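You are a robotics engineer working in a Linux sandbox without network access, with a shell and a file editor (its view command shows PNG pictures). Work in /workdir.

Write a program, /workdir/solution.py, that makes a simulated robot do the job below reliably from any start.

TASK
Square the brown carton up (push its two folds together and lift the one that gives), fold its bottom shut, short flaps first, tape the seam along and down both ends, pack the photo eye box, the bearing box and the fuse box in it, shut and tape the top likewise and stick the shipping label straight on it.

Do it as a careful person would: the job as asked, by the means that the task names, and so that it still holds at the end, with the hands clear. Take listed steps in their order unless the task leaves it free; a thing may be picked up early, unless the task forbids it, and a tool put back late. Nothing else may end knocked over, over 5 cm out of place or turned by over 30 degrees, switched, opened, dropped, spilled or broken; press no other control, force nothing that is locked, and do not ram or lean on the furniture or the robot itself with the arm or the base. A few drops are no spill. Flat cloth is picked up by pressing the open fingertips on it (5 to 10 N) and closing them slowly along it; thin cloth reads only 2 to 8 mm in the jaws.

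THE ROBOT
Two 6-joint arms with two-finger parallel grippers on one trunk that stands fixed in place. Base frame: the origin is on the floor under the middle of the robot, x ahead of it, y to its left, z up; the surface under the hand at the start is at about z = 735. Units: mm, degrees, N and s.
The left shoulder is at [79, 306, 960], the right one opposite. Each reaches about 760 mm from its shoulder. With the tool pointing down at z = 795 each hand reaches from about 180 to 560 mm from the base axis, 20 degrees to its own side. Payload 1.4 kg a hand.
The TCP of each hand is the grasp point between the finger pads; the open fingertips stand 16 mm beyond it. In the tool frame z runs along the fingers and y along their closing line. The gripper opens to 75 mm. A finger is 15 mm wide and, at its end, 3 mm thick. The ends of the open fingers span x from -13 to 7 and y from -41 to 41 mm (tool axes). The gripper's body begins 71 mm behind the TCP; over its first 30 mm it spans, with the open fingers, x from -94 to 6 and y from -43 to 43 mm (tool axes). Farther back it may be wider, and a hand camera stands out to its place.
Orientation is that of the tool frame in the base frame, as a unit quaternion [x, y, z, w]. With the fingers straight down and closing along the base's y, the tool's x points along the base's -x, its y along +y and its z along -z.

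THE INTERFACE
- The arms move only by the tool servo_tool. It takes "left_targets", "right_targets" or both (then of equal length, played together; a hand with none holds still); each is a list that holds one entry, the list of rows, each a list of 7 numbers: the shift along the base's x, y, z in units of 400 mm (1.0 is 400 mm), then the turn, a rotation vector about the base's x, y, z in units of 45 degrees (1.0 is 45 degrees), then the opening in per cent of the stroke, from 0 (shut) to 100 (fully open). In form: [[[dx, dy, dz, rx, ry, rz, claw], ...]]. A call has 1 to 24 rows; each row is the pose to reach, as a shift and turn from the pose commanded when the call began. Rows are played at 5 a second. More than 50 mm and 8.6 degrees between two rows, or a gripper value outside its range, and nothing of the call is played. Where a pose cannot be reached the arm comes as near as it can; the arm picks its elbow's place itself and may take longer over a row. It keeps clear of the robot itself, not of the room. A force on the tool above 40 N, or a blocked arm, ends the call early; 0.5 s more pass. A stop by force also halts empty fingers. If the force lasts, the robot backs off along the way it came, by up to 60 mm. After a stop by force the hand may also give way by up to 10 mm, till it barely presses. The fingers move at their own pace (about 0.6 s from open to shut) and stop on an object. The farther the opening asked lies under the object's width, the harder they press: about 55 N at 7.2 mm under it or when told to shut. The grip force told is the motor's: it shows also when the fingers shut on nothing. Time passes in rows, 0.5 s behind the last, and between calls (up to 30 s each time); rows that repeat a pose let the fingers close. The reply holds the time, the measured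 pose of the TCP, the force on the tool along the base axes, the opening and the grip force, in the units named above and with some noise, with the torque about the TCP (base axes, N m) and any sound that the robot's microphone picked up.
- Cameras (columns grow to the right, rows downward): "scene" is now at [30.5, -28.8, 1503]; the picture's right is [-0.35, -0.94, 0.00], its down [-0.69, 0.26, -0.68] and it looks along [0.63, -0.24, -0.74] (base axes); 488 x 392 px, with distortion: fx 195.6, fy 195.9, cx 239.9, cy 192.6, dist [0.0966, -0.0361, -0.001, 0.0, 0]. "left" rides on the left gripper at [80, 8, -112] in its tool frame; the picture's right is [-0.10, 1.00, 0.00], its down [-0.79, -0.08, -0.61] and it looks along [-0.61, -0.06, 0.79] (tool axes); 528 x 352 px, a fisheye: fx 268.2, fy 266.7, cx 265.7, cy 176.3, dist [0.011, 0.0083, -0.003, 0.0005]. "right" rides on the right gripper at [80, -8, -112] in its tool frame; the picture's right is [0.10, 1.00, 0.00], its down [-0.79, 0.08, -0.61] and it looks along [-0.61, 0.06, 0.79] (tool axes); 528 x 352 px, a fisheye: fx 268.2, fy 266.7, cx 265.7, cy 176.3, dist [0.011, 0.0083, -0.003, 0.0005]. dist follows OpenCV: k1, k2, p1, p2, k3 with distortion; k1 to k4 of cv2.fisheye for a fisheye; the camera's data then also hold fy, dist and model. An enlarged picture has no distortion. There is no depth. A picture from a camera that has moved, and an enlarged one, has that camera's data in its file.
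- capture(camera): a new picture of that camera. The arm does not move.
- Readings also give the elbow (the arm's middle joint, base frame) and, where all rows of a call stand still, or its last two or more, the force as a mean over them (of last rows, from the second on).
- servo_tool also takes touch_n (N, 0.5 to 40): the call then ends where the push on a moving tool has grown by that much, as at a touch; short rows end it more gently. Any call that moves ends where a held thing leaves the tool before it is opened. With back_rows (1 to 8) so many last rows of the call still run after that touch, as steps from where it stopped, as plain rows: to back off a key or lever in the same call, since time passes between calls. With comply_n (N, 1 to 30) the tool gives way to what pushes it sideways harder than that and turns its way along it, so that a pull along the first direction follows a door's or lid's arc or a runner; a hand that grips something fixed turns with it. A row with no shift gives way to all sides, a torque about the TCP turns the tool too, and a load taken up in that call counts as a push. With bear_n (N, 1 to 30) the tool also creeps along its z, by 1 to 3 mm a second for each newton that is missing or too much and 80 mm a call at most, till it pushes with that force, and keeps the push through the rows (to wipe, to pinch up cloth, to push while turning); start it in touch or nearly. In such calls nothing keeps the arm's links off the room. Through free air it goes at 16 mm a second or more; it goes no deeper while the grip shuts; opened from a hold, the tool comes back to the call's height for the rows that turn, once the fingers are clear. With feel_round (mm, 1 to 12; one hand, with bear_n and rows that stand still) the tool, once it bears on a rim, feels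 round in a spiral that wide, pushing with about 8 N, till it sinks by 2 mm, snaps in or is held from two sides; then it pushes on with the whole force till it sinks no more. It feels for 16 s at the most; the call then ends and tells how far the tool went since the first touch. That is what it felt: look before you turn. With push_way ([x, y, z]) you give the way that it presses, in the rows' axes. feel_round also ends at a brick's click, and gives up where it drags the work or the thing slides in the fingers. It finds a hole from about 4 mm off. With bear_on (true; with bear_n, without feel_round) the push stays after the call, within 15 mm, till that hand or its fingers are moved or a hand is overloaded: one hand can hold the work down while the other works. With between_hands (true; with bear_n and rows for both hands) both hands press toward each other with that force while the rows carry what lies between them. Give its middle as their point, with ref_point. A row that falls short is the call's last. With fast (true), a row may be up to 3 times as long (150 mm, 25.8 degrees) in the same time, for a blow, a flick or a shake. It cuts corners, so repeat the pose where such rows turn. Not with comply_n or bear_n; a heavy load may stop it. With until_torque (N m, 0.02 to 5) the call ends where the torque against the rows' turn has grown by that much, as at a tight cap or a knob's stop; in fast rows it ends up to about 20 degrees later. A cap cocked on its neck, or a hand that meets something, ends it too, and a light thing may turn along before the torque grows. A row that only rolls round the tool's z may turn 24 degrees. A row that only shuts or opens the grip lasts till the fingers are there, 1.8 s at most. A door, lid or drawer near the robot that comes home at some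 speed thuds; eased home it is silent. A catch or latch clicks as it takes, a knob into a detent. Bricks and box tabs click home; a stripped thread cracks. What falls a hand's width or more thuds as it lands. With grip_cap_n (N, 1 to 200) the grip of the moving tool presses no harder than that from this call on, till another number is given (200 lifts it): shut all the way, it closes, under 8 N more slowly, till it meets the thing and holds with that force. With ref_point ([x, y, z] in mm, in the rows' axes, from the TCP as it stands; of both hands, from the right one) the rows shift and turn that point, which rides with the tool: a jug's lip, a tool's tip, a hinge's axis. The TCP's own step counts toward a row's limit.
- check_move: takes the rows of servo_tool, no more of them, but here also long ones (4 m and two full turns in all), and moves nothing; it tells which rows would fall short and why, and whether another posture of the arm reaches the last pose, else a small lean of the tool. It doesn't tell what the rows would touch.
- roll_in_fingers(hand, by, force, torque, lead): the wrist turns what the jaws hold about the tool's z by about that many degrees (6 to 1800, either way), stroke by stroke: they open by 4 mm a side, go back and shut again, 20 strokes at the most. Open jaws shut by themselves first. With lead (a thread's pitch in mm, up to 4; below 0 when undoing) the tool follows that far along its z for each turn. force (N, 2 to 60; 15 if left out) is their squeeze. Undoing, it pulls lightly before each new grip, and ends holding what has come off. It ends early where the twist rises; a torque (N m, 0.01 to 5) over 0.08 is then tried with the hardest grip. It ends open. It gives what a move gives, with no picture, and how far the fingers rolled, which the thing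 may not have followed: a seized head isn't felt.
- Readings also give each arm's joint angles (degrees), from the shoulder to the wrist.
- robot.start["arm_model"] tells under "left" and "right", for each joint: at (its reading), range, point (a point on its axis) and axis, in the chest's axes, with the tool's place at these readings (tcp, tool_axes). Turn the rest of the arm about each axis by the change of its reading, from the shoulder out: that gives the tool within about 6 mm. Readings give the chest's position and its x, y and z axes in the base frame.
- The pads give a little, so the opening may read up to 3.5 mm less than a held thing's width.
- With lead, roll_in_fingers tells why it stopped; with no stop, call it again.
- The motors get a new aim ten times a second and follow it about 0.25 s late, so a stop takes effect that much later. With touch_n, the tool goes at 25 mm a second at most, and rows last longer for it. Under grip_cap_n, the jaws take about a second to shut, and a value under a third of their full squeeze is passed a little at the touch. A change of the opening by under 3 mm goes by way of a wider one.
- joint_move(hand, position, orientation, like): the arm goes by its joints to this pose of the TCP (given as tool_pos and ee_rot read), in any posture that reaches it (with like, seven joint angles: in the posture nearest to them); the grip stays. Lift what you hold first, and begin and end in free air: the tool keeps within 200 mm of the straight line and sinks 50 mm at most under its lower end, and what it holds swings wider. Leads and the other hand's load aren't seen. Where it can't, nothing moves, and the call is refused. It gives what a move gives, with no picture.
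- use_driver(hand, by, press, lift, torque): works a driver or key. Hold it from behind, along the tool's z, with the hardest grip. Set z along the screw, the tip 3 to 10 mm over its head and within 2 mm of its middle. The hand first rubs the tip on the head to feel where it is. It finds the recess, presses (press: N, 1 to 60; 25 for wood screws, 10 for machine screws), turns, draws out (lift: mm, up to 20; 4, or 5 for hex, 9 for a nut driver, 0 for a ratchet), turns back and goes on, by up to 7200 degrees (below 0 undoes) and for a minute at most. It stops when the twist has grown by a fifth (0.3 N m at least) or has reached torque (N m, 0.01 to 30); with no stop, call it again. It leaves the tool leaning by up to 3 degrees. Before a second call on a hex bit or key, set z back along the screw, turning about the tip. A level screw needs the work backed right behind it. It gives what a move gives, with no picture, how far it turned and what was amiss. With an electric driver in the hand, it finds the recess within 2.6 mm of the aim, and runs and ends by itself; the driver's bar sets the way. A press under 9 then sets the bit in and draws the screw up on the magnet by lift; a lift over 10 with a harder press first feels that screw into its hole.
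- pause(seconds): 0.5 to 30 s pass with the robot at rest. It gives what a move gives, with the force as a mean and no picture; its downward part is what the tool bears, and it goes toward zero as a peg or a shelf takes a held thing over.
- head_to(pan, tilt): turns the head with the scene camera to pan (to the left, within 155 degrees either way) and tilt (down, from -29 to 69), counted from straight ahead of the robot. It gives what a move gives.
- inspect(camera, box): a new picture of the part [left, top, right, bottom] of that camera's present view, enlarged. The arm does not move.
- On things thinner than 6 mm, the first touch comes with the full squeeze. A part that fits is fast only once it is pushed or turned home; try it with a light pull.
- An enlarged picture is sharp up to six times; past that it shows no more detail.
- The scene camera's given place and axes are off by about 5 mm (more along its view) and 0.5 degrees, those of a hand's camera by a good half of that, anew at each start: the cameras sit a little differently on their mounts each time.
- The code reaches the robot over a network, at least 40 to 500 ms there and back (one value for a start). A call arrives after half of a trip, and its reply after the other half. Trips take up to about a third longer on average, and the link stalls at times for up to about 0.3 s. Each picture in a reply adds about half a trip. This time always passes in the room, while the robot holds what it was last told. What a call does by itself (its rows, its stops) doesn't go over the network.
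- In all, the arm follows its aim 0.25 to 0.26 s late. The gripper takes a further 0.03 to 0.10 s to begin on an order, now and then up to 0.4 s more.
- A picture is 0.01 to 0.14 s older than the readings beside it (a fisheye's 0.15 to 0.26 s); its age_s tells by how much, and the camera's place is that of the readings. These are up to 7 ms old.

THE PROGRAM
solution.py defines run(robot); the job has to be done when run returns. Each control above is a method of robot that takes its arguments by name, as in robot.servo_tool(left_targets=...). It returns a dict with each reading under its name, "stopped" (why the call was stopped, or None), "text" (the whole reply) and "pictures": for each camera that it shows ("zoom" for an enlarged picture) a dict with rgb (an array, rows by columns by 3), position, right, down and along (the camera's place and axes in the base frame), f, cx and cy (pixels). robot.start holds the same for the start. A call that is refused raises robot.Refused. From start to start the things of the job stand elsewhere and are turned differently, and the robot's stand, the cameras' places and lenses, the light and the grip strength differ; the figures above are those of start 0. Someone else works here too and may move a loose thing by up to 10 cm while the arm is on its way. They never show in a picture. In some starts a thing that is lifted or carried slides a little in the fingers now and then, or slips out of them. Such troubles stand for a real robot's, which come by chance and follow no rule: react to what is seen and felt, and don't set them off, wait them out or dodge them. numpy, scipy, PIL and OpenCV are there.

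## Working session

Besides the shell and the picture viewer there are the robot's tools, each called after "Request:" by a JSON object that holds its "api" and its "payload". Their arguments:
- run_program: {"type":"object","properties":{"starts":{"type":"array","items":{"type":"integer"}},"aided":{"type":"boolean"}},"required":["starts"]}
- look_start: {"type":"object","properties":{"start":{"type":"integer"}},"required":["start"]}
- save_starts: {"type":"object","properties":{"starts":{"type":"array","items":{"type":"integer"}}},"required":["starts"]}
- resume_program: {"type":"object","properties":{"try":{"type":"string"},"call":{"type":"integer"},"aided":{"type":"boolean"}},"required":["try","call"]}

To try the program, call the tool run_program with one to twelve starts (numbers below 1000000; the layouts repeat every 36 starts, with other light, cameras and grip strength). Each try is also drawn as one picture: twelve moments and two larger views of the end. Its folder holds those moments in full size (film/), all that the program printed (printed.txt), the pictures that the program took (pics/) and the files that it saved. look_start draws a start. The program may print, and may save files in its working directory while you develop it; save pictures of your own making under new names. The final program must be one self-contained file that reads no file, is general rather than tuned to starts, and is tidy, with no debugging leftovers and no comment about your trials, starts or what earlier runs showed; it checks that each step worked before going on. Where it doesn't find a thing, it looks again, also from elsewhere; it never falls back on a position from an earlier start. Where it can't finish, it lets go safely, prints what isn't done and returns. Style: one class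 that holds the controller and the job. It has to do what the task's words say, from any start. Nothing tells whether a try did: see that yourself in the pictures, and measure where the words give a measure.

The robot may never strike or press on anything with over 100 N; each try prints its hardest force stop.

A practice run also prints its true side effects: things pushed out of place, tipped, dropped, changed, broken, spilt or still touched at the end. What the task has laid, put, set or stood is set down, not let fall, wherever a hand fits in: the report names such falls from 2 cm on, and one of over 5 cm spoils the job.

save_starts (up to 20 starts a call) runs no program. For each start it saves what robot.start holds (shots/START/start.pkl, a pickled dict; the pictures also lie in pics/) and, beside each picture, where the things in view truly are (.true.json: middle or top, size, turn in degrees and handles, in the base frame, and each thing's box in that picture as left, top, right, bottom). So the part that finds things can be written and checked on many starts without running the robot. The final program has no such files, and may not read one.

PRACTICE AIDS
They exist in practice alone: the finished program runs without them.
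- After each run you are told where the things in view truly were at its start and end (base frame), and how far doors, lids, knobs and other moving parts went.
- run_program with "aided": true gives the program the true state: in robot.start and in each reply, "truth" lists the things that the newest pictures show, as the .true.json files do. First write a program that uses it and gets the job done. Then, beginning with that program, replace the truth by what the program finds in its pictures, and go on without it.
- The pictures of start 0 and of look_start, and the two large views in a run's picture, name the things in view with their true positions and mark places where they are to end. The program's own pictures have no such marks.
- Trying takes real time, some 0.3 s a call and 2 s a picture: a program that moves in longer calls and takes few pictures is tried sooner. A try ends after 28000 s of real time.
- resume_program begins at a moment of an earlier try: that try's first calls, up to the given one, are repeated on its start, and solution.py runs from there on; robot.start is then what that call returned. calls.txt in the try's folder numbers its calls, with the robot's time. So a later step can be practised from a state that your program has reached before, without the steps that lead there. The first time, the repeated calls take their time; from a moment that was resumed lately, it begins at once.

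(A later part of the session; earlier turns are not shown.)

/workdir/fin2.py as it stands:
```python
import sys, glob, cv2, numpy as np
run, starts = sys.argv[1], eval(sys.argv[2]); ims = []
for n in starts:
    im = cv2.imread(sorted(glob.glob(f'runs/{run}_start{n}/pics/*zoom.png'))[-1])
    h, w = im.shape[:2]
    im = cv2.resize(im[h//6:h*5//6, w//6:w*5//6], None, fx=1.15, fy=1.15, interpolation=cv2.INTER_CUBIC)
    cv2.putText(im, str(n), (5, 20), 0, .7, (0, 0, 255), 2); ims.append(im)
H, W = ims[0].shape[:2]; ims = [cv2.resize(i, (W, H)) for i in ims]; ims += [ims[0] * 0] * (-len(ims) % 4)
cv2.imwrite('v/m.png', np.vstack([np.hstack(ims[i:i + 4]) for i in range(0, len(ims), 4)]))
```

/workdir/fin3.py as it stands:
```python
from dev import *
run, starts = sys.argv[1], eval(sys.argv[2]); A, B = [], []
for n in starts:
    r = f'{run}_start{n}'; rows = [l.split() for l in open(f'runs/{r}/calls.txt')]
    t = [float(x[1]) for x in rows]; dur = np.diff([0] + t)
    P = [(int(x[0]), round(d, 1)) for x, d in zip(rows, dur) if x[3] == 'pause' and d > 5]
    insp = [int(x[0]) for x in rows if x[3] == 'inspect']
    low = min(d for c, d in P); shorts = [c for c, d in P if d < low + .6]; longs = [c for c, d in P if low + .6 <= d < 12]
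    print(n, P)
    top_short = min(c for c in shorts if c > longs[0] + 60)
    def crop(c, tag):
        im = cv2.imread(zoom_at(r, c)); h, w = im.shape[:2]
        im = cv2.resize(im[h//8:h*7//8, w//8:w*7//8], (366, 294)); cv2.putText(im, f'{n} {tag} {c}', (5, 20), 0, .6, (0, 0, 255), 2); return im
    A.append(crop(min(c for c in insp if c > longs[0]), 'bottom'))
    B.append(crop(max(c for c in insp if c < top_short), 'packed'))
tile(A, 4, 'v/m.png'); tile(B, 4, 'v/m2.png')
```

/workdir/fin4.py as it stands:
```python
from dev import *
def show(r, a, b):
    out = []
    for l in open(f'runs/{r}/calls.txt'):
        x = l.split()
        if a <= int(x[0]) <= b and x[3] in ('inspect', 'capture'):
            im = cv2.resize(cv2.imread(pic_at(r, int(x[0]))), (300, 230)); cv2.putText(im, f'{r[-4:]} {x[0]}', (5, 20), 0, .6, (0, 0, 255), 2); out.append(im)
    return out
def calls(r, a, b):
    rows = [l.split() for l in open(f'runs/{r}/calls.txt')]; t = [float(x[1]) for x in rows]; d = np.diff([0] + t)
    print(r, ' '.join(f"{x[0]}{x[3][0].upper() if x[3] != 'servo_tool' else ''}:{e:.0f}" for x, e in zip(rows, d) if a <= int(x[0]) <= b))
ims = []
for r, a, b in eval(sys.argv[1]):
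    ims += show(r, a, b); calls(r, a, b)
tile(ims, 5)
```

Request:
{"api": "run_program", "payload": {"starts": [3017,2992,2993,2994,2995,2996,2997,2998,2999,3000,3001,3002], "aided": false}}

```text
start 3017: the program ran to its end; ended at 1422 s after 576 calls; force stops 0; side effects: none; picture: runs/061_start3017/film.png
truly, at the start (base frame, mm): brown carton middle [477.0, -256.0, 737.0], turned -107.0 degrees; photo eye box middle [439.0, -15.0, 754.0], turned -15.0 degrees; brown carton inside top [434.0, -243.0, 813.0], turned -107.0 degrees; bearing box middle [305.0, -9.0, 750.0], turned 137.0 degrees; fuse box middle [383.0, 87.0, 748.0], turned -5.0 degrees; shipping label middle [493.0, 109.0, 810.0], turned -73.0 degrees; brown carton front bottom flap middle [392.0, -230.0, 737.0], turned to 0.0 degrees (shut 90.0, open 0.0); brown carton left bottom flap middle [406.0, -197.0, 743.0], turned to 0.0 degrees (shut 90.0, open 0.0); brown carton back bottom flap middle [349.0, -373.0, 746.0], turned to 0.0 degrees (shut 90.0, open 0.0); brown carton left wall middle [487.0, -222.0, 743.0], turned to 2.0 degrees (shut 90.0, open 0.0); brown carton back wall middle [434.0, -399.0, 746.0], turned to 178.0 degrees (shut 90.0, open 0.0); brown carton left top flap middle [569.0, -247.0, 743.0], turned to 0.0 degrees (shut 90.0, open 0.0); brown carton front top flap middle [562.0, -281.0, 737.0], turned to 0.0 degrees (shut 90.0, open 0.0); brown carton back top flap middle [518.0, -425.0, 746.0], turned to 0.0 degrees (shut 90.0, open 0.0); label feeder middle [518.0, 117.0, 772.0], turned -73.0 degrees
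truly, at the end (base frame, mm): brown carton middle [449.0, -208.0, 787.0], turned -176.0 degrees; fuse box middle [478.0, -160.0, 755.0], turned 4.0 degrees; shipping label middle [437.0, -100.0, 840.0], turned -87.0 degrees; red tape gun middle [514.0, -606.0, 764.0], turned -13.0 degrees; brown carton front top flap middle [447.0, -170.0, 838.0], turned to 90.2 degrees (shut 90.0, open 0.0); brown carton right top flap middle [367.0, -135.0, 833.0], turned to 92.4 degrees (shut 90.0, open 0.0); brown carton right wall middle [329.0, -139.0, 787.0], turned to 87.4 degrees (shut 90.0, open 0.0)
truly, parts that move: brown carton front bottom flap turns from 90 (shut) to 0 (open) degrees: 0 at the start, 0 to 90.5 on the way, 90 at the end; brown carton left bottom flap turns from 90 (shut) to 0 (open) degrees: 0 at the start, 0 to 159 on the way, 89.7 at the end; brown carton back bottom flap turns from 90 (shut) to 0 (open) degrees: 0 at the start, -1.5 to 90.4 on the way, 90 at the end; brown carton left wall turns from 90 (shut) to 0 (open) degrees: 2 at the start, 2 to 135 on the way, 87.4 at the end; brown carton back wall turns from 90 (shut) to 0 (open) degrees: 178 at the start, 45 to 178 on the way, 92.6 at the end; brown carton left top flap turns from 90 (shut) to 0 (open) degrees: 0 at the start, 0 to 157.7 on the way, 93 at the end; brown carton front top flap turns from 90 (shut) to 0 (open) degrees: 0 at the start, -0.4 to 90.4 on the way, 90.2 at the end; brown carton back top flap turns from 90 (shut) to 0 (open) degrees: 0 at the start, -3.2 to 90.4 on the way, 90.3 at the end

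start 2992: the program ran to its end; ended at 1636 s after 582 calls; force stops 0; side effects: none; picture: runs/061_start2992/film.png
truly, at the start (base frame, mm): brown carton middle [483.0, -238.0, 737.0], turned -92.0 degrees; photo eye box middle [459.0, -36.0, 754.0], turned 130.0 degrees; brown carton inside top [438.0, -236.0, 813.0], turned -92.0 degrees; bearing box middle [617.0, 7.0, 750.0], turned -5.0 degrees; fuse box middle [641.0, 113.0, 748.0], turned 56.0 degrees; shipping label middle [745.0, -105.0, 810.0], turned -71.0 degrees; brown carton front bottom flap middle [394.0, -234.0, 737.0], turned to 0.0 degrees (shut 90.0, open 0.0); brown carton left bottom flap middle [399.0, -200.0, 743.0], turned to 0.0 degrees (shut 90.0, open 0.0); brown carton back bottom flap middle [388.0, -384.0, 746.0], turned to 0.0 degrees (shut 90.0, open 0.0); brown carton left wall middle [484.0, -203.0, 743.0], turned to 2.0 degrees (shut 90.0, open 0.0); brown carton back wall middle [477.0, -388.0, 746.0], turned to 178.0 degrees (shut 90.0, open 0.0); brown carton left top flap middle [569.0, -206.0, 743.0], turned to 0.0 degrees (shut 90.0, open 0.0); brown carton front top flap middle [572.0, -241.0, 737.0], turned to 0.0 degrees (shut 90.0, open 0.0); brown carton back top flap middle [566.0, -391.0, 746.0], turned to 0.0 degrees (shut 90.0, open 0.0)
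truly, at the end (base frame, mm): brown carton middle [478.0, 150.0, 787.0], turned 0.0 degrees; fuse box middle [513.0, 40.0, 755.0], turned 0.0 degrees; shipping label middle [481.0, 107.0, 840.0], turned -90.0 degrees; brown carton front top flap middle [478.0, 112.0, 838.0], turned to 90.3 degrees (shut 90.0, open 0.0); red tape gun middle [624.0, -618.0, 764.0], turned 25.0 degrees; brown carton left top flap middle [407.0, 75.0, 832.0], turned to 92.6 degrees (shut 90.0, open 0.0)
truly, parts that move: brown carton front bottom flap turns from 90 (shut) to 0 (open) degrees: 0 at the start, -0.3 to 90.4 on the way, 90 at the end; brown carton left bottom flap turns from 90 (shut) to 0 (open) degrees: 0 at the start, 0 to 158.6 on the way, 89.7 at the end; brown carton back bottom flap turns from 90 (shut) to 0 (open) degrees: 0 at the start, -0.1 to 90.4 on the way, 90 at the end; brown carton left wall turns from 90 (shut) to 0 (open) degrees: 2 at the start, 2 to 135 on the way, 87.4 at the end; brown carton back wall turns from 90 (shut) to 0 (open) degrees: 178 at the start, 45 to 178 on the way, 92.6 at the end; brown carton left top flap turns from 90 (shut) to 0 (open) degrees: 0 at the start, -1.3 to 153.9 on the way, 92.6 at the end; brown carton front top flap turns from 90 (shut) to 0 (open) degrees: 0 at the start, -1.8 to 90.3 on the way, 90.3 at the end; brown carton back top flap turns from 90 (shut) to 0 (open) degrees: 0 at the start, -0.4 to 90.4 on the way, 90 at the end

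start 2993: the program ran to its end; ended at 1103 s after 446 calls; force stops 0; side effects: none; picture: runs/061_start2993/film.png
truly, at the start (base frame, mm): brown carton middle [454.0, -189.0, 737.0], turned -87.0 degrees; photo eye box middle [316.0, 145.0, 754.0], turned -156.0 degrees; brown carton inside top [409.0, -192.0, 813.0], turned -87.0 degrees; bearing box middle [392.0, -16.0, 750.0], turned 7.0 degrees; fuse box middle [335.0, 261.0, 748.0], turned 106.0 degrees; shipping label middle [576.0, 67.0, 810.0], turned -94.0 degrees; brown carton left bottom flap middle [367.0, -159.0, 743.0], turned to 0.0 degrees (shut 90.0, open 0.0); brown carton front bottom flap middle [365.0, -194.0, 737.0], turned to 0.0 degrees (shut 90.0, open 0.0); brown carton left wall middle [452.0, -154.0, 743.0], turned to 2.0 degrees (shut 90.0, open 0.0); brown carton back bottom flap middle [374.0, -344.0, 746.0], turned to 0.0 degrees (shut 90.0, open 0.0); brown carton left top flap middle [537.0, -149.0, 743.0], turned to 0.0 degrees (shut 90.0, open 0.0); brown carton back wall middle [462.0, -339.0, 746.0], turned to 178.0 degrees (shut 90.0, open 0.0); brown carton front top flap middle [543.0, -184.0, 737.0], turned to 0.0 degrees (shut 90.0, open 0.0); label feeder middle [602.0, 65.0, 772.0], turned -94.0 degrees; brown carton back top flap middle [551.0, -334.0, 746.0], turned to 0.0 degrees (shut 90.0, open 0.0)
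truly, at the end (base frame, mm): brown carton middle [446.0, -56.0, 787.0], turned 4.0 degrees; fuse box middle [496.0, -161.0, 755.0], turned -176.0 degrees; shipping label middle [453.0, -102.0, 840.0], turned -86.0 degrees; red tape gun middle [461.0, -584.0, 764.0], turned 33.0 degrees; brown carton back wall middle [463.0, -209.0, 787.0], turned to 92.4 degrees (shut 90.0, open 0.0); brown carton back top flap middle [460.0, -171.0, 838.0], turned to 90.1 degrees (shut 90.0, open 0.0); brown carton left top flap middle [381.0, -136.0, 832.0], turned to 92.6 degrees (shut 90.0, open 0.0); brown carton left wall middle [343.0, -141.0, 787.0], turned to 87.6 degrees (shut 90.0, open 0.0)
truly, parts that move: brown carton left bottom flap turns from 90 (shut) to 0 (open) degrees: 0 at the start, 0 to 156.3 on the way, 89.7 at the end; brown carton front bottom flap turns from 90 (shut) to 0 (open) degrees: 0 at the start, -0.4 to 90.4 on the way, 90 at the end; brown carton left wall turns from 90 (shut) to 0 (open) degrees: 2 at the start, 2 to 135 on the way, 87.6 at the end; brown carton back bottom flap turns from 90 (shut) to 0 (open) degrees: 0 at the start, 0 to 90.5 on the way, 90 at the end; brown carton left top flap turns from 90 (shut) to 0 (open) degrees: 0 at the start, -1.5 to 154.7 on the way, 92.6 at the end; brown carton back wall turns from 90 (shut) to 0 (open) degrees: 178 at the start, 45 to 178 on the way, 92.4 at the end; brown carton front top flap turns from 90 (shut) to 0 (open) degrees: 0 at the start, -2.3 to 90.3 on the way, 90.2 at the end; brown carton back top flap turns from 90 (shut) to 0 (open) degrees: 0 at the start, 0 to 90.4 on the way, 90.1 at the end

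start 2994: the program ran to its end; ended at 1284 s after 483 calls; force stops 0; side effects: none; picture: runs/061_start2994/film.png
truly, at the start (base frame, mm): brown carton middle [506.0, -168.0, 737.0], turned -78.0 degrees; photo eye box middle [433.0, 25.0, 754.0], turned -134.0 degrees; brown carton inside top [463.0, -178.0, 813.0], turned -78.0 degrees; bearing box middle [464.0, 181.0, 750.0], turned -98.0 degrees; fuse box middle [579.0, 40.0, 748.0], turned 132.0 degrees; shipping label middle [743.0, 64.0, 810.0], turned -67.0 degrees; brown carton left bottom flap middle [416.0, -152.0, 743.0], turned to 0.0 degrees (shut 90.0, open 0.0); brown carton front bottom flap middle [419.0, -187.0, 737.0], turned to 0.0 degrees (shut 90.0, open 0.0); brown carton left wall middle [499.0, -134.0, 743.0], turned to 2.0 degrees (shut 90.0, open 0.0); brown carton back bottom flap middle [451.0, -334.0, 746.0], turned to 0.0 degrees (shut 90.0, open 0.0); brown carton back wall middle [538.0, -315.0, 746.0], turned to 178.0 degrees (shut 90.0, open 0.0); brown carton left top flap middle [582.0, -116.0, 743.0], turned to 0.0 degrees (shut 90.0, open 0.0); brown carton front top flap middle [593.0, -149.0, 737.0], turned to 0.0 degrees (shut 90.0, open 0.0); brown carton back top flap middle [625.0, -296.0, 746.0], turned to 0.0 degrees (shut 90.0, open 0.0)
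truly, at the end (base frame, mm): brown carton middle [445.0, -77.0, 787.0], turned 3.0 degrees; fuse box middle [495.0, -186.0, 755.0], turned -177.0 degrees; shipping label middle [454.0, -181.0, 840.0], turned -87.0 degrees; brown carton back wall middle [458.0, -230.0, 787.0], turned to 92.5 degrees (shut 90.0, open 0.0); brown carton back top flap middle [457.0, -192.0, 838.0], turned to 90.2 degrees (shut 90.0, open 0.0); brown carton left top flap middle [378.0, -155.0, 832.0], turned to 92.8 degrees (shut 90.0, open 0.0); red tape gun middle [605.0, -535.0, 764.0], turned 1.0 degrees; brown carton left wall middle [340.0, -158.0, 787.0], turned to 87.5 degrees (shut 90.0, open 0.0); brown carton back bottom flap middle [457.0, -192.0, 737.0], turned to 90.0 degrees (shut 90.0, open 0.0)
truly, parts that move: brown carton left bottom flap turns from 90 (shut) to 0 (open) degrees: 0 at the start, 0 to 155.2 on the way, 89.7 at the end; brown carton front bottom flap turns from 90 (shut) to 0 (open) degrees: 0 at the start, 0 to 90.4 on the way, 90 at the end; brown carton left wall turns from 90 (shut) to 0 (open) degrees: 2 at the start, 2 to 135 on the way, 87.5 at the end; brown carton back bottom flap turns from 90 (shut) to 0 (open) degrees: 0 at the start, 0 to 90.4 on the way, 90 at the end; brown carton back wall turns from 90 (shut) to 0 (open) degrees: 178 at the start, 45 to 178 on the way, 92.5 at the end; brown carton left top flap turns from 90 (shut) to 0 (open) degrees: 0 at the start, 0 to 157 on the way, 92.8 at the end; brown carton front top flap turns from 90 (shut) to 0 (open) degrees: 0 at the start, -2.3 to 90.4 on the way, 90.3 at the end; brown carton back top flap turns from 90 (shut) to 0 (open) degrees: 0 at the start, 0 to 90.4 on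 the way, 90.2 at the end

start 2995: the program ran to its end; ended at 1243 s after 513 calls; force stops 0; side effects: none; picture: runs/061_start2995/film.png
truly, at the start (base frame, mm): brown carton middle [349.0, -143.0, 737.0], turned -81.0 degrees; photo eye box middle [323.0, 62.0, 754.0], turned -114.0 degrees; brown carton inside top [305.0, -150.0, 813.0], turned -81.0 degrees; bearing box middle [483.0, 72.0, 750.0], turned 107.0 degrees; fuse box middle [555.0, -36.0, 748.0], turned 63.0 degrees; shipping label middle [594.0, 111.0, 810.0], turned -71.0 degrees; brown carton back wall middle [372.0, -291.0, 746.0], turned to 178.0 degrees (shut 90.0, open 0.0); brown carton left wall middle [343.0, -109.0, 743.0], turned to 2.0 degrees (shut 90.0, open 0.0); brown carton front bottom flap middle [261.0, -157.0, 737.0], turned to 0.0 degrees (shut 90.0, open 0.0); brown carton left bottom flap middle [259.0, -122.0, 743.0], turned to 0.0 degrees (shut 90.0, open 0.0); brown carton back bottom flap middle [285.0, -305.0, 746.0], turned to 0.0 degrees (shut 90.0, open 0.0); brown carton front top flap middle [437.0, -129.0, 737.0], turned to 0.0 degrees (shut 90.0, open 0.0); brown carton left top flap middle [427.0, -95.0, 743.0], turned to 0.0 degrees (shut 90.0, open 0.0); brown carton back top flap middle [460.0, -277.0, 746.0], turned to 0.0 degrees (shut 90.0, open 0.0); carton leaflet middle [731.0, -196.0, 868.0], turned -91.0 degrees
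truly, at the end (base frame, mm): brown carton middle [470.0, -192.0, 787.0], turned -162.0 degrees; fuse box middle [489.0, -138.0, 755.0], turned 18.0 degrees; shipping label middle [432.0, -92.0, 840.0], turned -72.0 degrees; red tape gun middle [433.0, -633.0, 764.0], turned 1.0 degrees; brown carton right top flap middle [372.0, -142.0, 832.0], turned to 92.5 degrees (shut 90.0, open 0.0); brown carton right wall middle [336.0, -155.0, 787.0], turned to 87.5 degrees (shut 90.0, open 0.0); brown carton front top flap middle [458.0, -156.0, 838.0], turned to 90.2 degrees (shut 90.0, open 0.0)
truly, parts that move: brown carton back wall turns from 90 (shut) to 0 (open) degrees: 178 at the start, 45 to 178 on the way, 92.5 at the end; brown carton left wall turns from 90 (shut) to 0 (open) degrees: 2 at the start, 2 to 135 on the way, 87.5 at the end; brown carton front bottom flap turns from 90 (shut) to 0 (open) degrees: 0 at the start, 0 to 90.5 on the way, 90 at the end; brown carton left bottom flap turns from 90 (shut) to 0 (open) degrees: 0 at the start, 0 to 158.9 on the way, 89.7 at the end; brown carton back bottom flap turns from 90 (shut) to 0 (open) degrees: 0 at the start, -1.5 to 90.4 on the way, 90 at the end; brown carton front top flap turns from 90 (shut) to 0 (open) degrees: 0 at the start, 0 to 90.4 on the way, 90.2 at the end; brown carton left top flap turns from 90 (shut) to 0 (open) degrees: 0 at the start, 0 to 151.8 on the way, 90.7 at the end; brown carton back top flap turns from 90 (shut) to 0 (open) degrees: 0 at the start, -3.2 to 90.4 on the way, 90.3 at the end

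start 2996: the program ran to its end; ended at 1316 s after 516 calls; force stops 6, the hardest at 44 N; side effects: none; picture: runs/061_start2996/film.png
truly, at the start (base frame, mm): brown carton middle [326.0, -247.0, 737.0], turned -104.0 degrees; photo eye box middle [265.0, 48.0, 754.0], turned -20.0 degrees; brown carton inside top [283.0, -236.0, 813.0], turned -104.0 degrees; bearing box middle [407.0, 243.0, 750.0], turned 147.0 degrees; fuse box middle [385.0, 72.0, 748.0], turned 4.0 degrees; shipping label middle [557.0, 89.0, 810.0], turned -69.0 degrees; brown carton left wall middle [335.0, -213.0, 743.0], turned to 2.0 degrees (shut 90.0, open 0.0); brown carton left bottom flap middle [253.0, -192.0, 743.0], turned to 0.0 degrees (shut 90.0, open 0.0); brown carton front bottom flap middle [240.0, -225.0, 737.0], turned to 0.0 degrees (shut 90.0, open 0.0); brown carton back wall middle [289.0, -393.0, 746.0], turned to 178.0 degrees (shut 90.0, open 0.0); brown carton left top flap middle [417.0, -235.0, 743.0], turned to 0.0 degrees (shut 90.0, open 0.0); brown carton back bottom flap middle [203.0, -370.0, 746.0], turned to 0.0 degrees (shut 90.0, open 0.0); brown carton front top flap middle [412.0, -270.0, 737.0], turned to 0.0 degrees (shut 90.0, open 0.0); brown carton back top flap middle [375.0, -415.0, 746.0], turned to 0.0 degrees (shut 90.0, open 0.0); label feeder middle [581.0, 99.0, 772.0], turned -69.0 degrees; carton leaflet middle [656.0, -249.0, 868.0], turned -90.0 degrees
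truly, at the end (base frame, mm): brown carton middle [380.0, 12.0, 787.0], turned 16.0 degrees; photo eye box middle [401.0, -25.0, 766.0], turned 15.0 degrees; bearing box middle [381.0, -114.0, 757.0], turned 107.0 degrees; fuse box middle [444.0, -89.0, 754.0], turned 16.0 degrees; shipping label middle [557.0, 89.0, 810.0], turned -69.0 degrees; red tape gun middle [450.0, -540.0, 764.0], turned -1.0 degrees; brown carton back top flap middle [429.0, -134.0, 876.0], turned to -0.2 degrees (shut 90.0, open 0.0)
truly, parts that move: brown carton left wall turns from 90 (shut) to 0 (open) degrees: 2 at the start, 2 to 135 on the way, 87.4 at the end; brown carton left bottom flap turns from 90 (shut) to 0 (open) degrees: 0 at the start, 0 to 157.7 on the way, 89.7 at the end; brown carton front bottom flap turns from 90 (shut) to 0 (open) degrees: 0 at the start, -0.5 to 90.5 on the way, 90 at the end; brown carton back wall turns from 90 (shut) to 0 (open) degrees: 178 at the start, 45 to 178 on the way, 92.6 at the end; brown carton left top flap turns from 90 (shut) to 0 (open) degrees: 0 at the start, 0 to 154.1 on the way, 89.5 at the end; brown carton back bottom flap turns from 90 (shut) to 0 (open) degrees: 0 at the start, 0 to 90.6 on the way, 90 at the end; brown carton front top flap turns from 90 (shut) to 0 (open) degrees: 0 at the start, -5.7 to 14 on the way, 9.8 at the end; brown carton back top flap turns from 90 (shut) to 0 (open) degrees: 0 at the start, -0.3 to 4.8 on the way, -0.2 at the end
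Stopped: stopped in row 21 (left hand): the force on the tool passed its limit at 41 N (the readings are from after the stop); the commanded pose is now the measured one. Not done: fold the long flaps and tape the seam of the top; put the tape gun back; lay the label on; press the label on

start 2997: the program ran to its end; ended at 1241 s after 439 calls; force stops 0; side effects: none; picture: runs/061_start2997/film.png
truly, at the start (base frame, mm): brown carton middle [348.0, -129.0, 737.0], turned -69.0 degrees; photo eye box middle [323.0, 99.0, 754.0], turned -31.0 degrees; brown carton inside top [306.0, -145.0, 813.0], turned -69.0 degrees; bearing box middle [420.0, 236.0, 750.0], turned 52.0 degrees; fuse box middle [460.0, 121.0, 748.0], turned 101.0 degrees; shipping label middle [644.0, 93.0, 810.0], turned -96.0 degrees; brown carton left wall middle [335.0, -96.0, 743.0], turned to 2.0 degrees (shut 90.0, open 0.0); brown carton back wall middle [402.0, -268.0, 746.0], turned to 178.0 degrees (shut 90.0, open 0.0); brown carton front bottom flap middle [265.0, -161.0, 737.0], turned to 0.0 degrees (shut 90.0, open 0.0); brown carton left bottom flap middle [256.0, -127.0, 743.0], turned to 0.0 degrees (shut 90.0, open 0.0); brown carton back bottom flap middle [319.0, -301.0, 746.0], turned to 0.0 degrees (shut 90.0, open 0.0); brown carton front top flap middle [431.0, -97.0, 737.0], turned to 0.0 degrees (shut 90.0, open 0.0); brown carton left top flap middle [415.0, -65.0, 743.0], turned to 0.0 degrees (shut 90.0, open 0.0); brown carton back top flap middle [485.0, -236.0, 746.0], turned to 0.0 degrees (shut 90.0, open 0.0); carton leaflet middle [733.0, -236.0, 868.0], turned -72.0 degrees; red tape gun middle [421.0, -587.0, 764.0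], turned 6.0 degrees
truly, at the end (base frame, mm): brown carton middle [388.0, 12.0, 787.0], turned 15.0 degrees; fuse box middle [451.0, -81.0, 755.0], turned -164.0 degrees; shipping label middle [402.0, -29.0, 840.0], turned -75.0 degrees; red tape gun middle [418.0, -591.0, 764.0], turned 6.0 degrees
truly, parts that move: brown carton left wall turns from 90 (shut) to 0 (open) degrees: 2 at the start, 2 to 135 on the way, 87.7 at the end; brown carton back wall turns from 90 (shut) to 0 (open) degrees: 178 at the start, 45 to 178 on the way, 92.3 at the end; brown carton front bottom flap turns from 90 (shut) to 0 (open) degrees: 0 at the start, 0 to 90.4 on the way, 90 at the end; brown carton left bottom flap turns from 90 (shut) to 0 (open) degrees: 0 at the start, 0 to 155.7 on the way, 89.7 at the end; brown carton back bottom flap turns from 90 (shut) to 0 (open) degrees: 0 at the start, 0 to 90.4 on the way, 90 at the end; brown carton front top flap turns from 90 (shut) to 0 (open) degrees: 0 at the start, -2.5 to 90.4 on the way, 90.4 at the end; brown carton left top flap turns from 90 (shut) to 0 (open) degrees: 0 at the start, 0 to 155.9 on the way, 93.3 at the end; brown carton back top flap turns from 90 (shut) to 0 (open) degrees: 0 at the start, -0.1 to 90.5 on the way, 90.1 at the end

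start 2998: the program ran to its end; ended at 1156 s after 412 calls; force stops 0; side effects: none; picture: runs/061_start2998/film.png
truly, at the start (base frame, mm): brown carton middle [426.0, -90.0, 737.0], turned -82.0 degrees; photo eye box middle [330.0, 256.0, 754.0], turned -130.0 degrees; brown carton inside top [381.0, -96.0, 813.0], turned -82.0 degrees; bearing box middle [286.0, 29.0, 750.0], turned -159.0 degrees; fuse box middle [439.0, 183.0, 748.0], turned 178.0 degrees; shipping label middle [601.0, 21.0, 810.0], turned -74.0 degrees; brown carton left bottom flap middle [337.0, -67.0, 743.0], turned to 0.0 degrees (shut 90.0, open 0.0); brown carton front bottom flap middle [338.0, -102.0, 737.0], turned to 0.0 degrees (shut 90.0, open 0.0); brown carton left wall middle [421.0, -55.0, 743.0], turned to 2.0 degrees (shut 90.0, open 0.0); brown carton back bottom flap middle [358.0, -251.0, 746.0], turned to 0.0 degrees (shut 90.0, open 0.0); brown carton back wall middle [446.0, -239.0, 746.0], turned to 178.0 degrees (shut 90.0, open 0.0); brown carton left top flap middle [505.0, -44.0, 743.0], turned to 0.0 degrees (shut 90.0, open 0.0); brown carton front top flap middle [514.0, -78.0, 737.0], turned to 0.0 degrees (shut 90.0, open 0.0); brown carton back top flap middle [534.0, -227.0, 746.0], turned to 0.0 degrees (shut 90.0, open 0.0); label feeder middle [626.0, 28.0, 772.0], turned -74.0 degrees
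truly, at the end (base frame, mm): brown carton middle [455.0, -285.0, 787.0], turned -177.0 degrees; fuse box middle [481.0, -237.0, 755.0], turned -177.0 degrees; shipping label middle [443.0, -177.0, 840.0], turned -87.0 degrees; red tape gun middle [510.0, -546.0, 764.0], turned -10.0 degrees; brown carton front top flap middle [453.0, -247.0, 838.0], turned to 90.2 degrees (shut 90.0, open 0.0); brown carton right top flap middle [374.0, -212.0, 834.0], turned to 89.9 degrees (shut 90.0, open 0.0); brown carton right wall middle [336.0, -215.0, 787.0], turned to 87.6 degrees (shut 90.0, open 0.0); brown carton back top flap middle [443.0, -171.0, 838.0], turned to 90.2 degrees (shut 90.0, open 0.0); brown carton left top flap middle [522.0, -206.0, 832.0], turned to 93.7 degrees (shut 90.0, open 0.0)
truly, parts that move: brown carton left bottom flap turns from 90 (shut) to 0 (open) degrees: 0 at the start, 0 to 159.3 on the way, 89.7 at the end; brown carton front bottom flap turns from 90 (shut) to 0 (open) degrees: 0 at the start, 0 to 90.5 on the way, 90 at the end; brown carton left wall turns from 90 (shut) to 0 (open) degrees: 2 at the start, 2 to 135 on the way, 87.6 at the end; brown carton back bottom flap turns from 90 (shut) to 0 (open) degrees: 0 at the start, -1 to 90.4 on the way, 90 at the end; brown carton back wall turns from 90 (shut) to 0 (open) degrees: 178 at the start, 45 to 178 on the way, 92.4 at the end; brown carton left top flap turns from 90 (shut) to 0 (open) degrees: 0 at the start, 0 to 156.9 on the way, 93.7 at the end; brown carton front top flap turns from 90 (shut) to 0 (open) degrees: 0 at the start, -0.1 to 90.4 on the way, 90.2 at the end; brown carton back top flap turns from 90 (shut) to 0 (open) degrees: 0 at the start,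 -2.6 to 90.4 on the way, 90.2 at the end

start 2999: the program ran to its end; ended at 1267 s after 515 calls; force stops 0; side effects: none; picture: runs/061_start2999/film.png
truly, at the start (base frame, mm): brown carton middle [370.0, -177.0, 737.0], turned -83.0 degrees; photo eye box middle [385.0, 137.0, 754.0], turned -153.0 degrees; brown carton inside top [325.0, -182.0, 813.0], turned -83.0 degrees; bearing box middle [571.0, -79.0, 750.0], turned -49.0 degrees; fuse box middle [414.0, 38.0, 748.0], turned 56.0 degrees; shipping label middle [564.0, 47.0, 810.0], turned -98.0 degrees; brown carton back bottom flap middle [299.0, -336.0, 746.0], turned to 0.0 degrees (shut 90.0, open 0.0); brown carton front bottom flap middle [282.0, -187.0, 737.0], turned to 0.0 degrees (shut 90.0, open 0.0); brown carton left bottom flap middle [281.0, -151.0, 743.0], turned to 0.0 degrees (shut 90.0, open 0.0); brown carton back wall middle [387.0, -325.0, 746.0], turned to 178.0 degrees (shut 90.0, open 0.0); brown carton left wall middle [366.0, -142.0, 743.0], turned to 2.0 degrees (shut 90.0, open 0.0); brown carton back top flap middle [475.0, -315.0, 746.0], turned to 0.0 degrees (shut 90.0, open 0.0); brown carton front top flap middle [458.0, -166.0, 737.0], turned to 0.0 degrees (shut 90.0, open 0.0); brown carton left top flap middle [450.0, -132.0, 743.0], turned to 0.0 degrees (shut 90.0, open 0.0); label feeder middle [590.0, 44.0, 772.0], turned -98.0 degrees
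truly, at the end (base frame, mm): brown carton middle [453.0, -73.0, 787.0], turned 2.0 degrees; fuse box middle [492.0, -181.0, 755.0], turned 1.0 degrees; shipping label middle [450.0, -119.0, 840.0], turned -89.0 degrees; red tape gun middle [491.0, -661.0, 764.0], turned 25.0 degrees; brown carton back wall middle [454.0, -227.0, 787.0], turned to 88.9 degrees (shut 90.0, open 0.0); brown carton back top flap middle [453.0, -189.0, 838.0], turned to 90.2 degrees (shut 90.0, open 0.0); brown carton left top flap middle [380.0, -153.0, 832.0], turned to 93.4 degrees (shut 90.0, open 0.0); brown carton left wall middle [342.0, -153.0, 787.0], turned to 91.1 degrees (shut 90.0, open 0.0); brown carton back bottom flap middle [453.0, -189.0, 737.0], turned to 90.0 degrees (shut 90.0, open 0.0)
truly, parts that move: brown carton back bottom flap turns from 90 (shut) to 0 (open) degrees: 0 at the start, -0.6 to 90.7 on the way, 90 at the end; brown carton front bottom flap turns from 90 (shut) to 0 (open) degrees: 0 at the start, 0 to 90.5 on the way, 90 at the end; brown carton left bottom flap turns from 90 (shut) to 0 (open) degrees: 0 at the start, 0 to 159.5 on the way, 89.7 at the end; brown carton back wall turns from 90 (shut) to 0 (open) degrees: 178 at the start, 45 to 178 on the way, 88.9 at the end; brown carton left wall turns from 90 (shut) to 0 (open) degrees: 2 at the start, 2 to 135 on the way, 91.1 at the end; brown carton back top flap turns from 90 (shut) to 0 (open) degrees: 0 at the start, 0 to 90.6 on the way, 90.2 at the end; brown carton front top flap turns from 90 (shut) to 0 (open) degrees: 0 at the start, -2.4 to 90.5 on the way, 90.4 at the end; brown carton left top flap turns from 90 (shut) to 0 (open) degrees: 0 at the start, -1.5 to 158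 on the way, 93.4 at the end

start 3000: the program ran to its end; ended at 1273 s after 475 calls; force stops 0; side effects: none; picture: runs/061_start3000/film.png
truly, at the start (base frame, mm): brown carton middle [414.0, -122.0, 737.0], turned -64.0 degrees; photo eye box middle [414.0, 97.0, 754.0], turned 81.0 degrees; brown carton inside top [374.0, -142.0, 813.0], turned -64.0 degrees; bearing box middle [511.0, 66.0, 750.0], turned 27.0 degrees; fuse box middle [587.0, 240.0, 748.0], turned -88.0 degrees; shipping label middle [624.0, 86.0, 810.0], turned -107.0 degrees; brown carton left bottom flap middle [322.0, -128.0, 743.0], turned to 0.0 degrees (shut 90.0, open 0.0); brown carton front bottom flap middle [334.0, -162.0, 737.0], turned to 0.0 degrees (shut 90.0, open 0.0); brown carton left wall middle [398.0, -91.0, 743.0], turned to 2.0 degrees (shut 90.0, open 0.0); brown carton back bottom flap middle [401.0, -296.0, 746.0], turned to 0.0 degrees (shut 90.0, open 0.0); brown carton back wall middle [480.0, -257.0, 746.0], turned to 178.0 degrees (shut 90.0, open 0.0); brown carton left top flap middle [474.0, -53.0, 743.0], turned to 0.0 degrees (shut 90.0, open 0.0); brown carton front top flap middle [493.0, -83.0, 737.0], turned to 0.0 degrees (shut 90.0, open 0.0); brown carton back top flap middle [560.0, -217.0, 746.0], turned to 0.0 degrees (shut 90.0, open 0.0)
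truly, at the end (base frame, mm): brown carton middle [450.0, -146.0, 787.0], turned -167.0 degrees; fuse box middle [472.0, -98.0, 755.0], turned 15.0 degrees; shipping label middle [436.0, -103.0, 840.0], turned -77.0 degrees; red tape gun middle [532.0, -498.0, 764.0], turned 12.0 degrees; brown carton front top flap middle [441.0, -109.0, 838.0], turned to 90.3 degrees (shut 90.0, open 0.0); brown carton right top flap middle [357.0, -87.0, 832.0], turned to 93.6 degrees (shut 90.0, open 0.0)
truly, parts that move: brown carton left bottom flap turns from 90 (shut) to 0 (open) degrees: 0 at the start, 0 to 157.4 on the way, 89.7 at the end; brown carton front bottom flap turns from 90 (shut) to 0 (open) degrees: 0 at the start, 0 to 90.5 on the way, 90 at the end; brown carton left wall turns from 90 (shut) to 0 (open) degrees: 2 at the start, 2 to 135 on the way, 87.4 at the end; brown carton back bottom flap turns from 90 (shut) to 0 (open) degrees: 0 at the start, -1.3 to 90.4 on the way, 90 at the end; brown carton back wall turns from 90 (shut) to 0 (open) degrees: 178 at the start, 45 to 178 on the way, 92.6 at the end; brown carton left top flap turns from 90 (shut) to 0 (open) degrees: 0 at the start, 0 to 154.4 on the way, 92.1 at the end; brown carton front top flap turns from 90 (shut) to 0 (open) degrees: 0 at the start, 0 to 90.4 on the way, 90.3 at the end; brown carton back top flap turns from 90 (shut) to 0 (open) degrees: 0 at the start, -4.1 to 90.4 on the way, 90.2 at the end

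start 3001: the program ran to its end; ended at 1273 s after 452 calls; force stops 0; side effects: none; picture: runs/061_start3001/film.png
truly, at the start (base frame, mm): brown carton middle [319.0, 6.0, 737.0], turned -53.0 degrees; photo eye box middle [239.0, 201.0, 754.0], turned 82.0 degrees; brown carton inside top [283.0, -21.0, 813.0], turned -53.0 degrees; bearing box middle [420.0, 202.0, 750.0], turned 156.0 degrees; fuse box middle [305.0, 329.0, 748.0], turned -83.0 degrees; shipping label middle [570.0, 160.0, 810.0], turned -104.0 degrees; brown carton left bottom flap middle [230.0, -17.0, 743.0], turned to 0.0 degrees (shut 90.0, open 0.0); brown carton front bottom flap middle [248.0, -47.0, 737.0], turned to 0.0 degrees (shut 90.0, open 0.0); brown carton left wall middle [298.0, 34.0, 743.0], turned to 2.0 degrees (shut 90.0, open 0.0); brown carton left top flap middle [366.0, 85.0, 743.0], turned to 0.0 degrees (shut 90.0, open 0.0); brown carton back bottom flap middle [338.0, -167.0, 746.0], turned to 0.0 degrees (shut 90.0, open 0.0); brown carton front top flap middle [390.0, 59.0, 737.0], turned to 0.0 degrees (shut 90.0, open 0.0); brown carton back wall middle [409.0, -114.0, 746.0], turned to 178.0 degrees (shut 90.0, open 0.0); brown carton back top flap middle [480.0, -61.0, 746.0], turned to 0.0 degrees (shut 90.0, open 0.0); label feeder middle [595.0, 153.0, 772.0], turned -104.0 degrees
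truly, at the end (base frame, mm): brown carton middle [402.0, -129.0, 787.0], turned -162.0 degrees; brown carton inside top [379.0, -56.0, 743.0], turned -162.0 degrees; fuse box middle [418.0, -74.0, 755.0], turned 18.0 degrees; shipping label middle [384.0, -88.0, 840.0], turned -73.0 degrees; red tape gun middle [457.0, -523.0, 764.0], turned 14.0 degrees
truly, parts that move: brown carton left bottom flap turns from 90 (shut) to 0 (open) degrees: 0 at the start, 0 to 158.9 on the way, 89.7 at the end; brown carton front bottom flap turns from 90 (shut) to 0 (open) degrees: 0 at the start, 0 to 90.5 on the way, 90 at the end; brown carton left wall turns from 90 (shut) to 0 (open) degrees: 2 at the start, 2 to 135 on the way, 87.7 at the end; brown carton left top flap turns from 90 (shut) to 0 (open) degrees: 0 at the start, 0 to 155.3 on the way, 92.8 at the end; brown carton back bottom flap turns from 90 (shut) to 0 (open) degrees: 0 at the start, -1.5 to 90.4 on the way, 90 at the end; brown carton front top flap turns from 90 (shut) to 0 (open) degrees: 0 at the start, 0 to 90.4 on the way, 90.3 at the end; brown carton back wall turns from 90 (shut) to 0 (open) degrees: 178 at the start, 45 to 178 on the way, 92.3 at the end; brown carton back top flap turns from 90 (shut) to 0 (open) degrees: 0 at the start, -3 to 90.4 on the way, 90.1 at the end

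start 3002: the program ran to its end; ended at 967 s after 393 calls; force stops 0; side effects: none; picture: runs/061_start3002/film.png
truly, at the start (base frame, mm): photo eye box middle [408.0, 45.0, 754.0], turned -53.0 degrees; brown carton inside top [418.0, -170.0, 813.0], turned -103.0 degrees; bearing box middle [333.0, 183.0, 750.0], turned -83.0 degrees; fuse box middle [434.0, 179.0, 748.0], turned 33.0 degrees; shipping label middle [560.0, 109.0, 810.0], turned -124.0 degrees; brown carton left bottom flap middle [387.0, -126.0, 743.0], turned to 0.0 degrees (shut 90.0, open 0.0); brown carton front bottom flap middle [375.0, -160.0, 737.0], turned to 0.0 degrees (shut 90.0, open 0.0); brown carton back bottom flap middle [341.0, -306.0, 746.0], turned to 0.0 degrees (shut 90.0, open 0.0); brown carton left wall middle [470.0, -146.0, 743.0], turned to 2.0 degrees (shut 90.0, open 0.0); brown carton back wall middle [427.0, -326.0, 746.0], turned to 178.0 degrees (shut 90.0, open 0.0); label feeder middle [581.0, 95.0, 772.0], turned -124.0 degrees; brown carton left top flap middle [552.0, -165.0, 743.0], turned to 0.0 degrees (shut 90.0, open 0.0); brown carton front top flap middle [548.0, -200.0, 737.0], turned to 0.0 degrees (shut 90.0, open 0.0); brown carton back top flap middle [514.0, -346.0, 746.0], turned to 0.0 degrees (shut 90.0, open 0.0)
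truly, at the end (base frame, mm): brown carton middle [390.0, 7.0, 787.0], turned 15.0 degrees; fuse box middle [453.0, -89.0, 755.0], turned 16.0 degrees; shipping label middle [419.0, -100.0, 840.0], turned -75.0 degrees; red tape gun middle [501.0, -550.0, 764.0], turned 2.0 degrees; brown carton back wall middle [434.0, -141.0, 787.0], turned to 92.3 degrees (shut 90.0, open 0.0)
truly, parts that move: brown carton left bottom flap turns from 90 (shut) to 0 (open) degrees: 0 at the start, 0 to 158.5 on the way, 89.7 at the end; brown carton front bottom flap turns from 90 (shut) to 0 (open) degrees: 0 at the start, -0.2 to 90.5 on the way, 90 at the end; brown carton back bottom flap turns from 90 (shut) to 0 (open) degrees: 0 at the start, -1.5 to 90.4 on the way, 90 at the end; brown carton left wall turns from 90 (shut) to 0 (open) degrees: 2 at the start, 2 to 135 on the way, 87.7 at the end; brown carton back wall turns from 90 (shut) to 0 (open) degrees: 178 at the start, 45 to 178 on the way, 92.3 at the end; brown carton left top flap turns from 90 (shut) to 0 (open) degrees: 0 at the start, -1.4 to 155.2 on the way, 89.9 at the end; brown carton front top flap turns from 90 (shut) to 0 (open) degrees: 0 at the start, -3.9 to 90.3 on the way, 90.2 at the end; brown carton back top flap turns from 90 (shut) to 0 (open) degrees: 0 at the start, 0 to 90.4 on the way, 90.1 at the end
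```

```bash
cd /workdir; cmp solution.py runs/061_start2996/solution.py && echo same; L="[3017,*range(2992,3003)]"; python fin2.py 061 "$L" && cp v/m.png v/ends061.png; python fin3.py 061 "$L" | sed 's/np.float64//g'; cp v/m.png v/bottoms061.png; cp v/m2.png v/packed061.png; for i in 3017 $(seq 2992 3002); do echo "$i: $(cat runs/061_start$i/printed.txt)"; done; python fin4.py "[('061_start2996',345,516)]"; cp v/m.png v/f2996.png
```

```text
same
3017 [(151, (17.6)), (177, (7.6)), (204, (8.6)), (356, (7.6)), (451, (8.6))]
2992 [(149, (17.8)), (172, (7.9)), (224, (8.9)), (445, (7.8)), (485, (8.9))]
2993 [(139, (17.6)), (164, (7.5)), (194, (8.6)), (345, (7.5)), (375, (8.5))]
2994 [(133, (17.8)), (156, (7.8)), (185, (8.8)), (380, (7.8)), (411, (8.8))]
2995 [(170, (17.6)), (190, (7.6)), (218, (8.6)), (406, (7.6)), (435, (8.6))]
2996 [(152, (17.6)), (178, (7.6)), (208, (8.5)), (342, (7.6))]
2997 [(143, (18.0)), (169, (8.0)), (197, (9.0)), (341, (7.9)), (370, (8.9))]
2998 [(111, (17.9)), (133, (7.8)), (153, (8.9)), (304, (7.7)), (335, (8.8))]
2999 [(175, (17.6)), (200, (7.6)), (241, (8.6)), (396, (7.6)), (427, (8.6))]
3000 [(135, (17.8)), (166, (7.8)), (193, (8.8)), (373, (7.8)), (403, (8.8))]
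3001 [(112, (17.9)), (132, (7.9)), (161, (8.9)), (340, (7.8)), (379, (9.0))]
3002 [(112, (17.6)), (136, (7.5)), (156, (8.6)), (295, (7.5)), (324, (8.5))]
3017: 
2992: 
2993: 
2994: 
2995: 
2996: Stopped: stopped in row 21 (left hand): the force on the tool passed its limit at 41 N (the readings are from after the stop); the commanded pose is now the measured one. Not done: fold the long flaps and tape the seam of the top; put the tape gun back; lay the label on; press the label on
2997: 
2998: 
2999: 
3000: 
3001: 
3002: 
061_start2996 345:2 346I:0 347I:0 348:2 349I:0 350:8 351:3 352:2 353:3 354:3 355:1 356:1 357:6 358:2 359I:0 360:8 361:2 362:3 363:4 364:3 365:6 366:1 367I:0 368:8 369:2 370:6 371J:1 372J:1 373:2 374:2 375:5 376:4 377I:0 378:3 379I:0 380:8 381:2 382:2 383:2 384:4 385:3 386:6 387I:0 388:8 389:2 390:2 391:4 392:3 393:5 394I:0 395:8 396:2 397:2 398:4 399:3 400:6 401I:0 402:7 403:2 404:5 405J:1 406J:1 407:2 408:2 409:5 410:4 411I:0 412:3 413I:0 414:7 415:4 416:2 417:3 418:4 419:3 420:5 421I:0 422:7 423:1 424:2 425:3 426:4 427:3 428:5 429I:0 430:8 431:1 432:2 433:3 434:4 435:3 436:6 437:2 438I:0 439:7 440:2 441:6 442J:1 443J:1 444:2 445:3 446:5 447:4 448I:0 449:3 450I:0 451:7 452:2 453:2 454:2 455:4 456:3 457:5 458I:0 459:7 460:2 461:5 462J:1 463J:1 464:2 465:3 466:5 467:4 468I:0 469:3 470I:0 471:8 472:2 473:2 474:3 475:4 476:3 477:5 478I:0 479:7 480:2 481:6 482J:1 483J:1 484:2 485:3 486:5 487:1 488:4 489I:0 490:3 491I:0 492:8 493:2 494:2 495:2 496:4 497:3 498:5 499I:0 500:8 501:2 502:3 503:4 504:3 505:6 506:1 507I:0 508:6 509:2 510:5 511J:1 512J:1 513:2 514:2 515:4 516:4
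```

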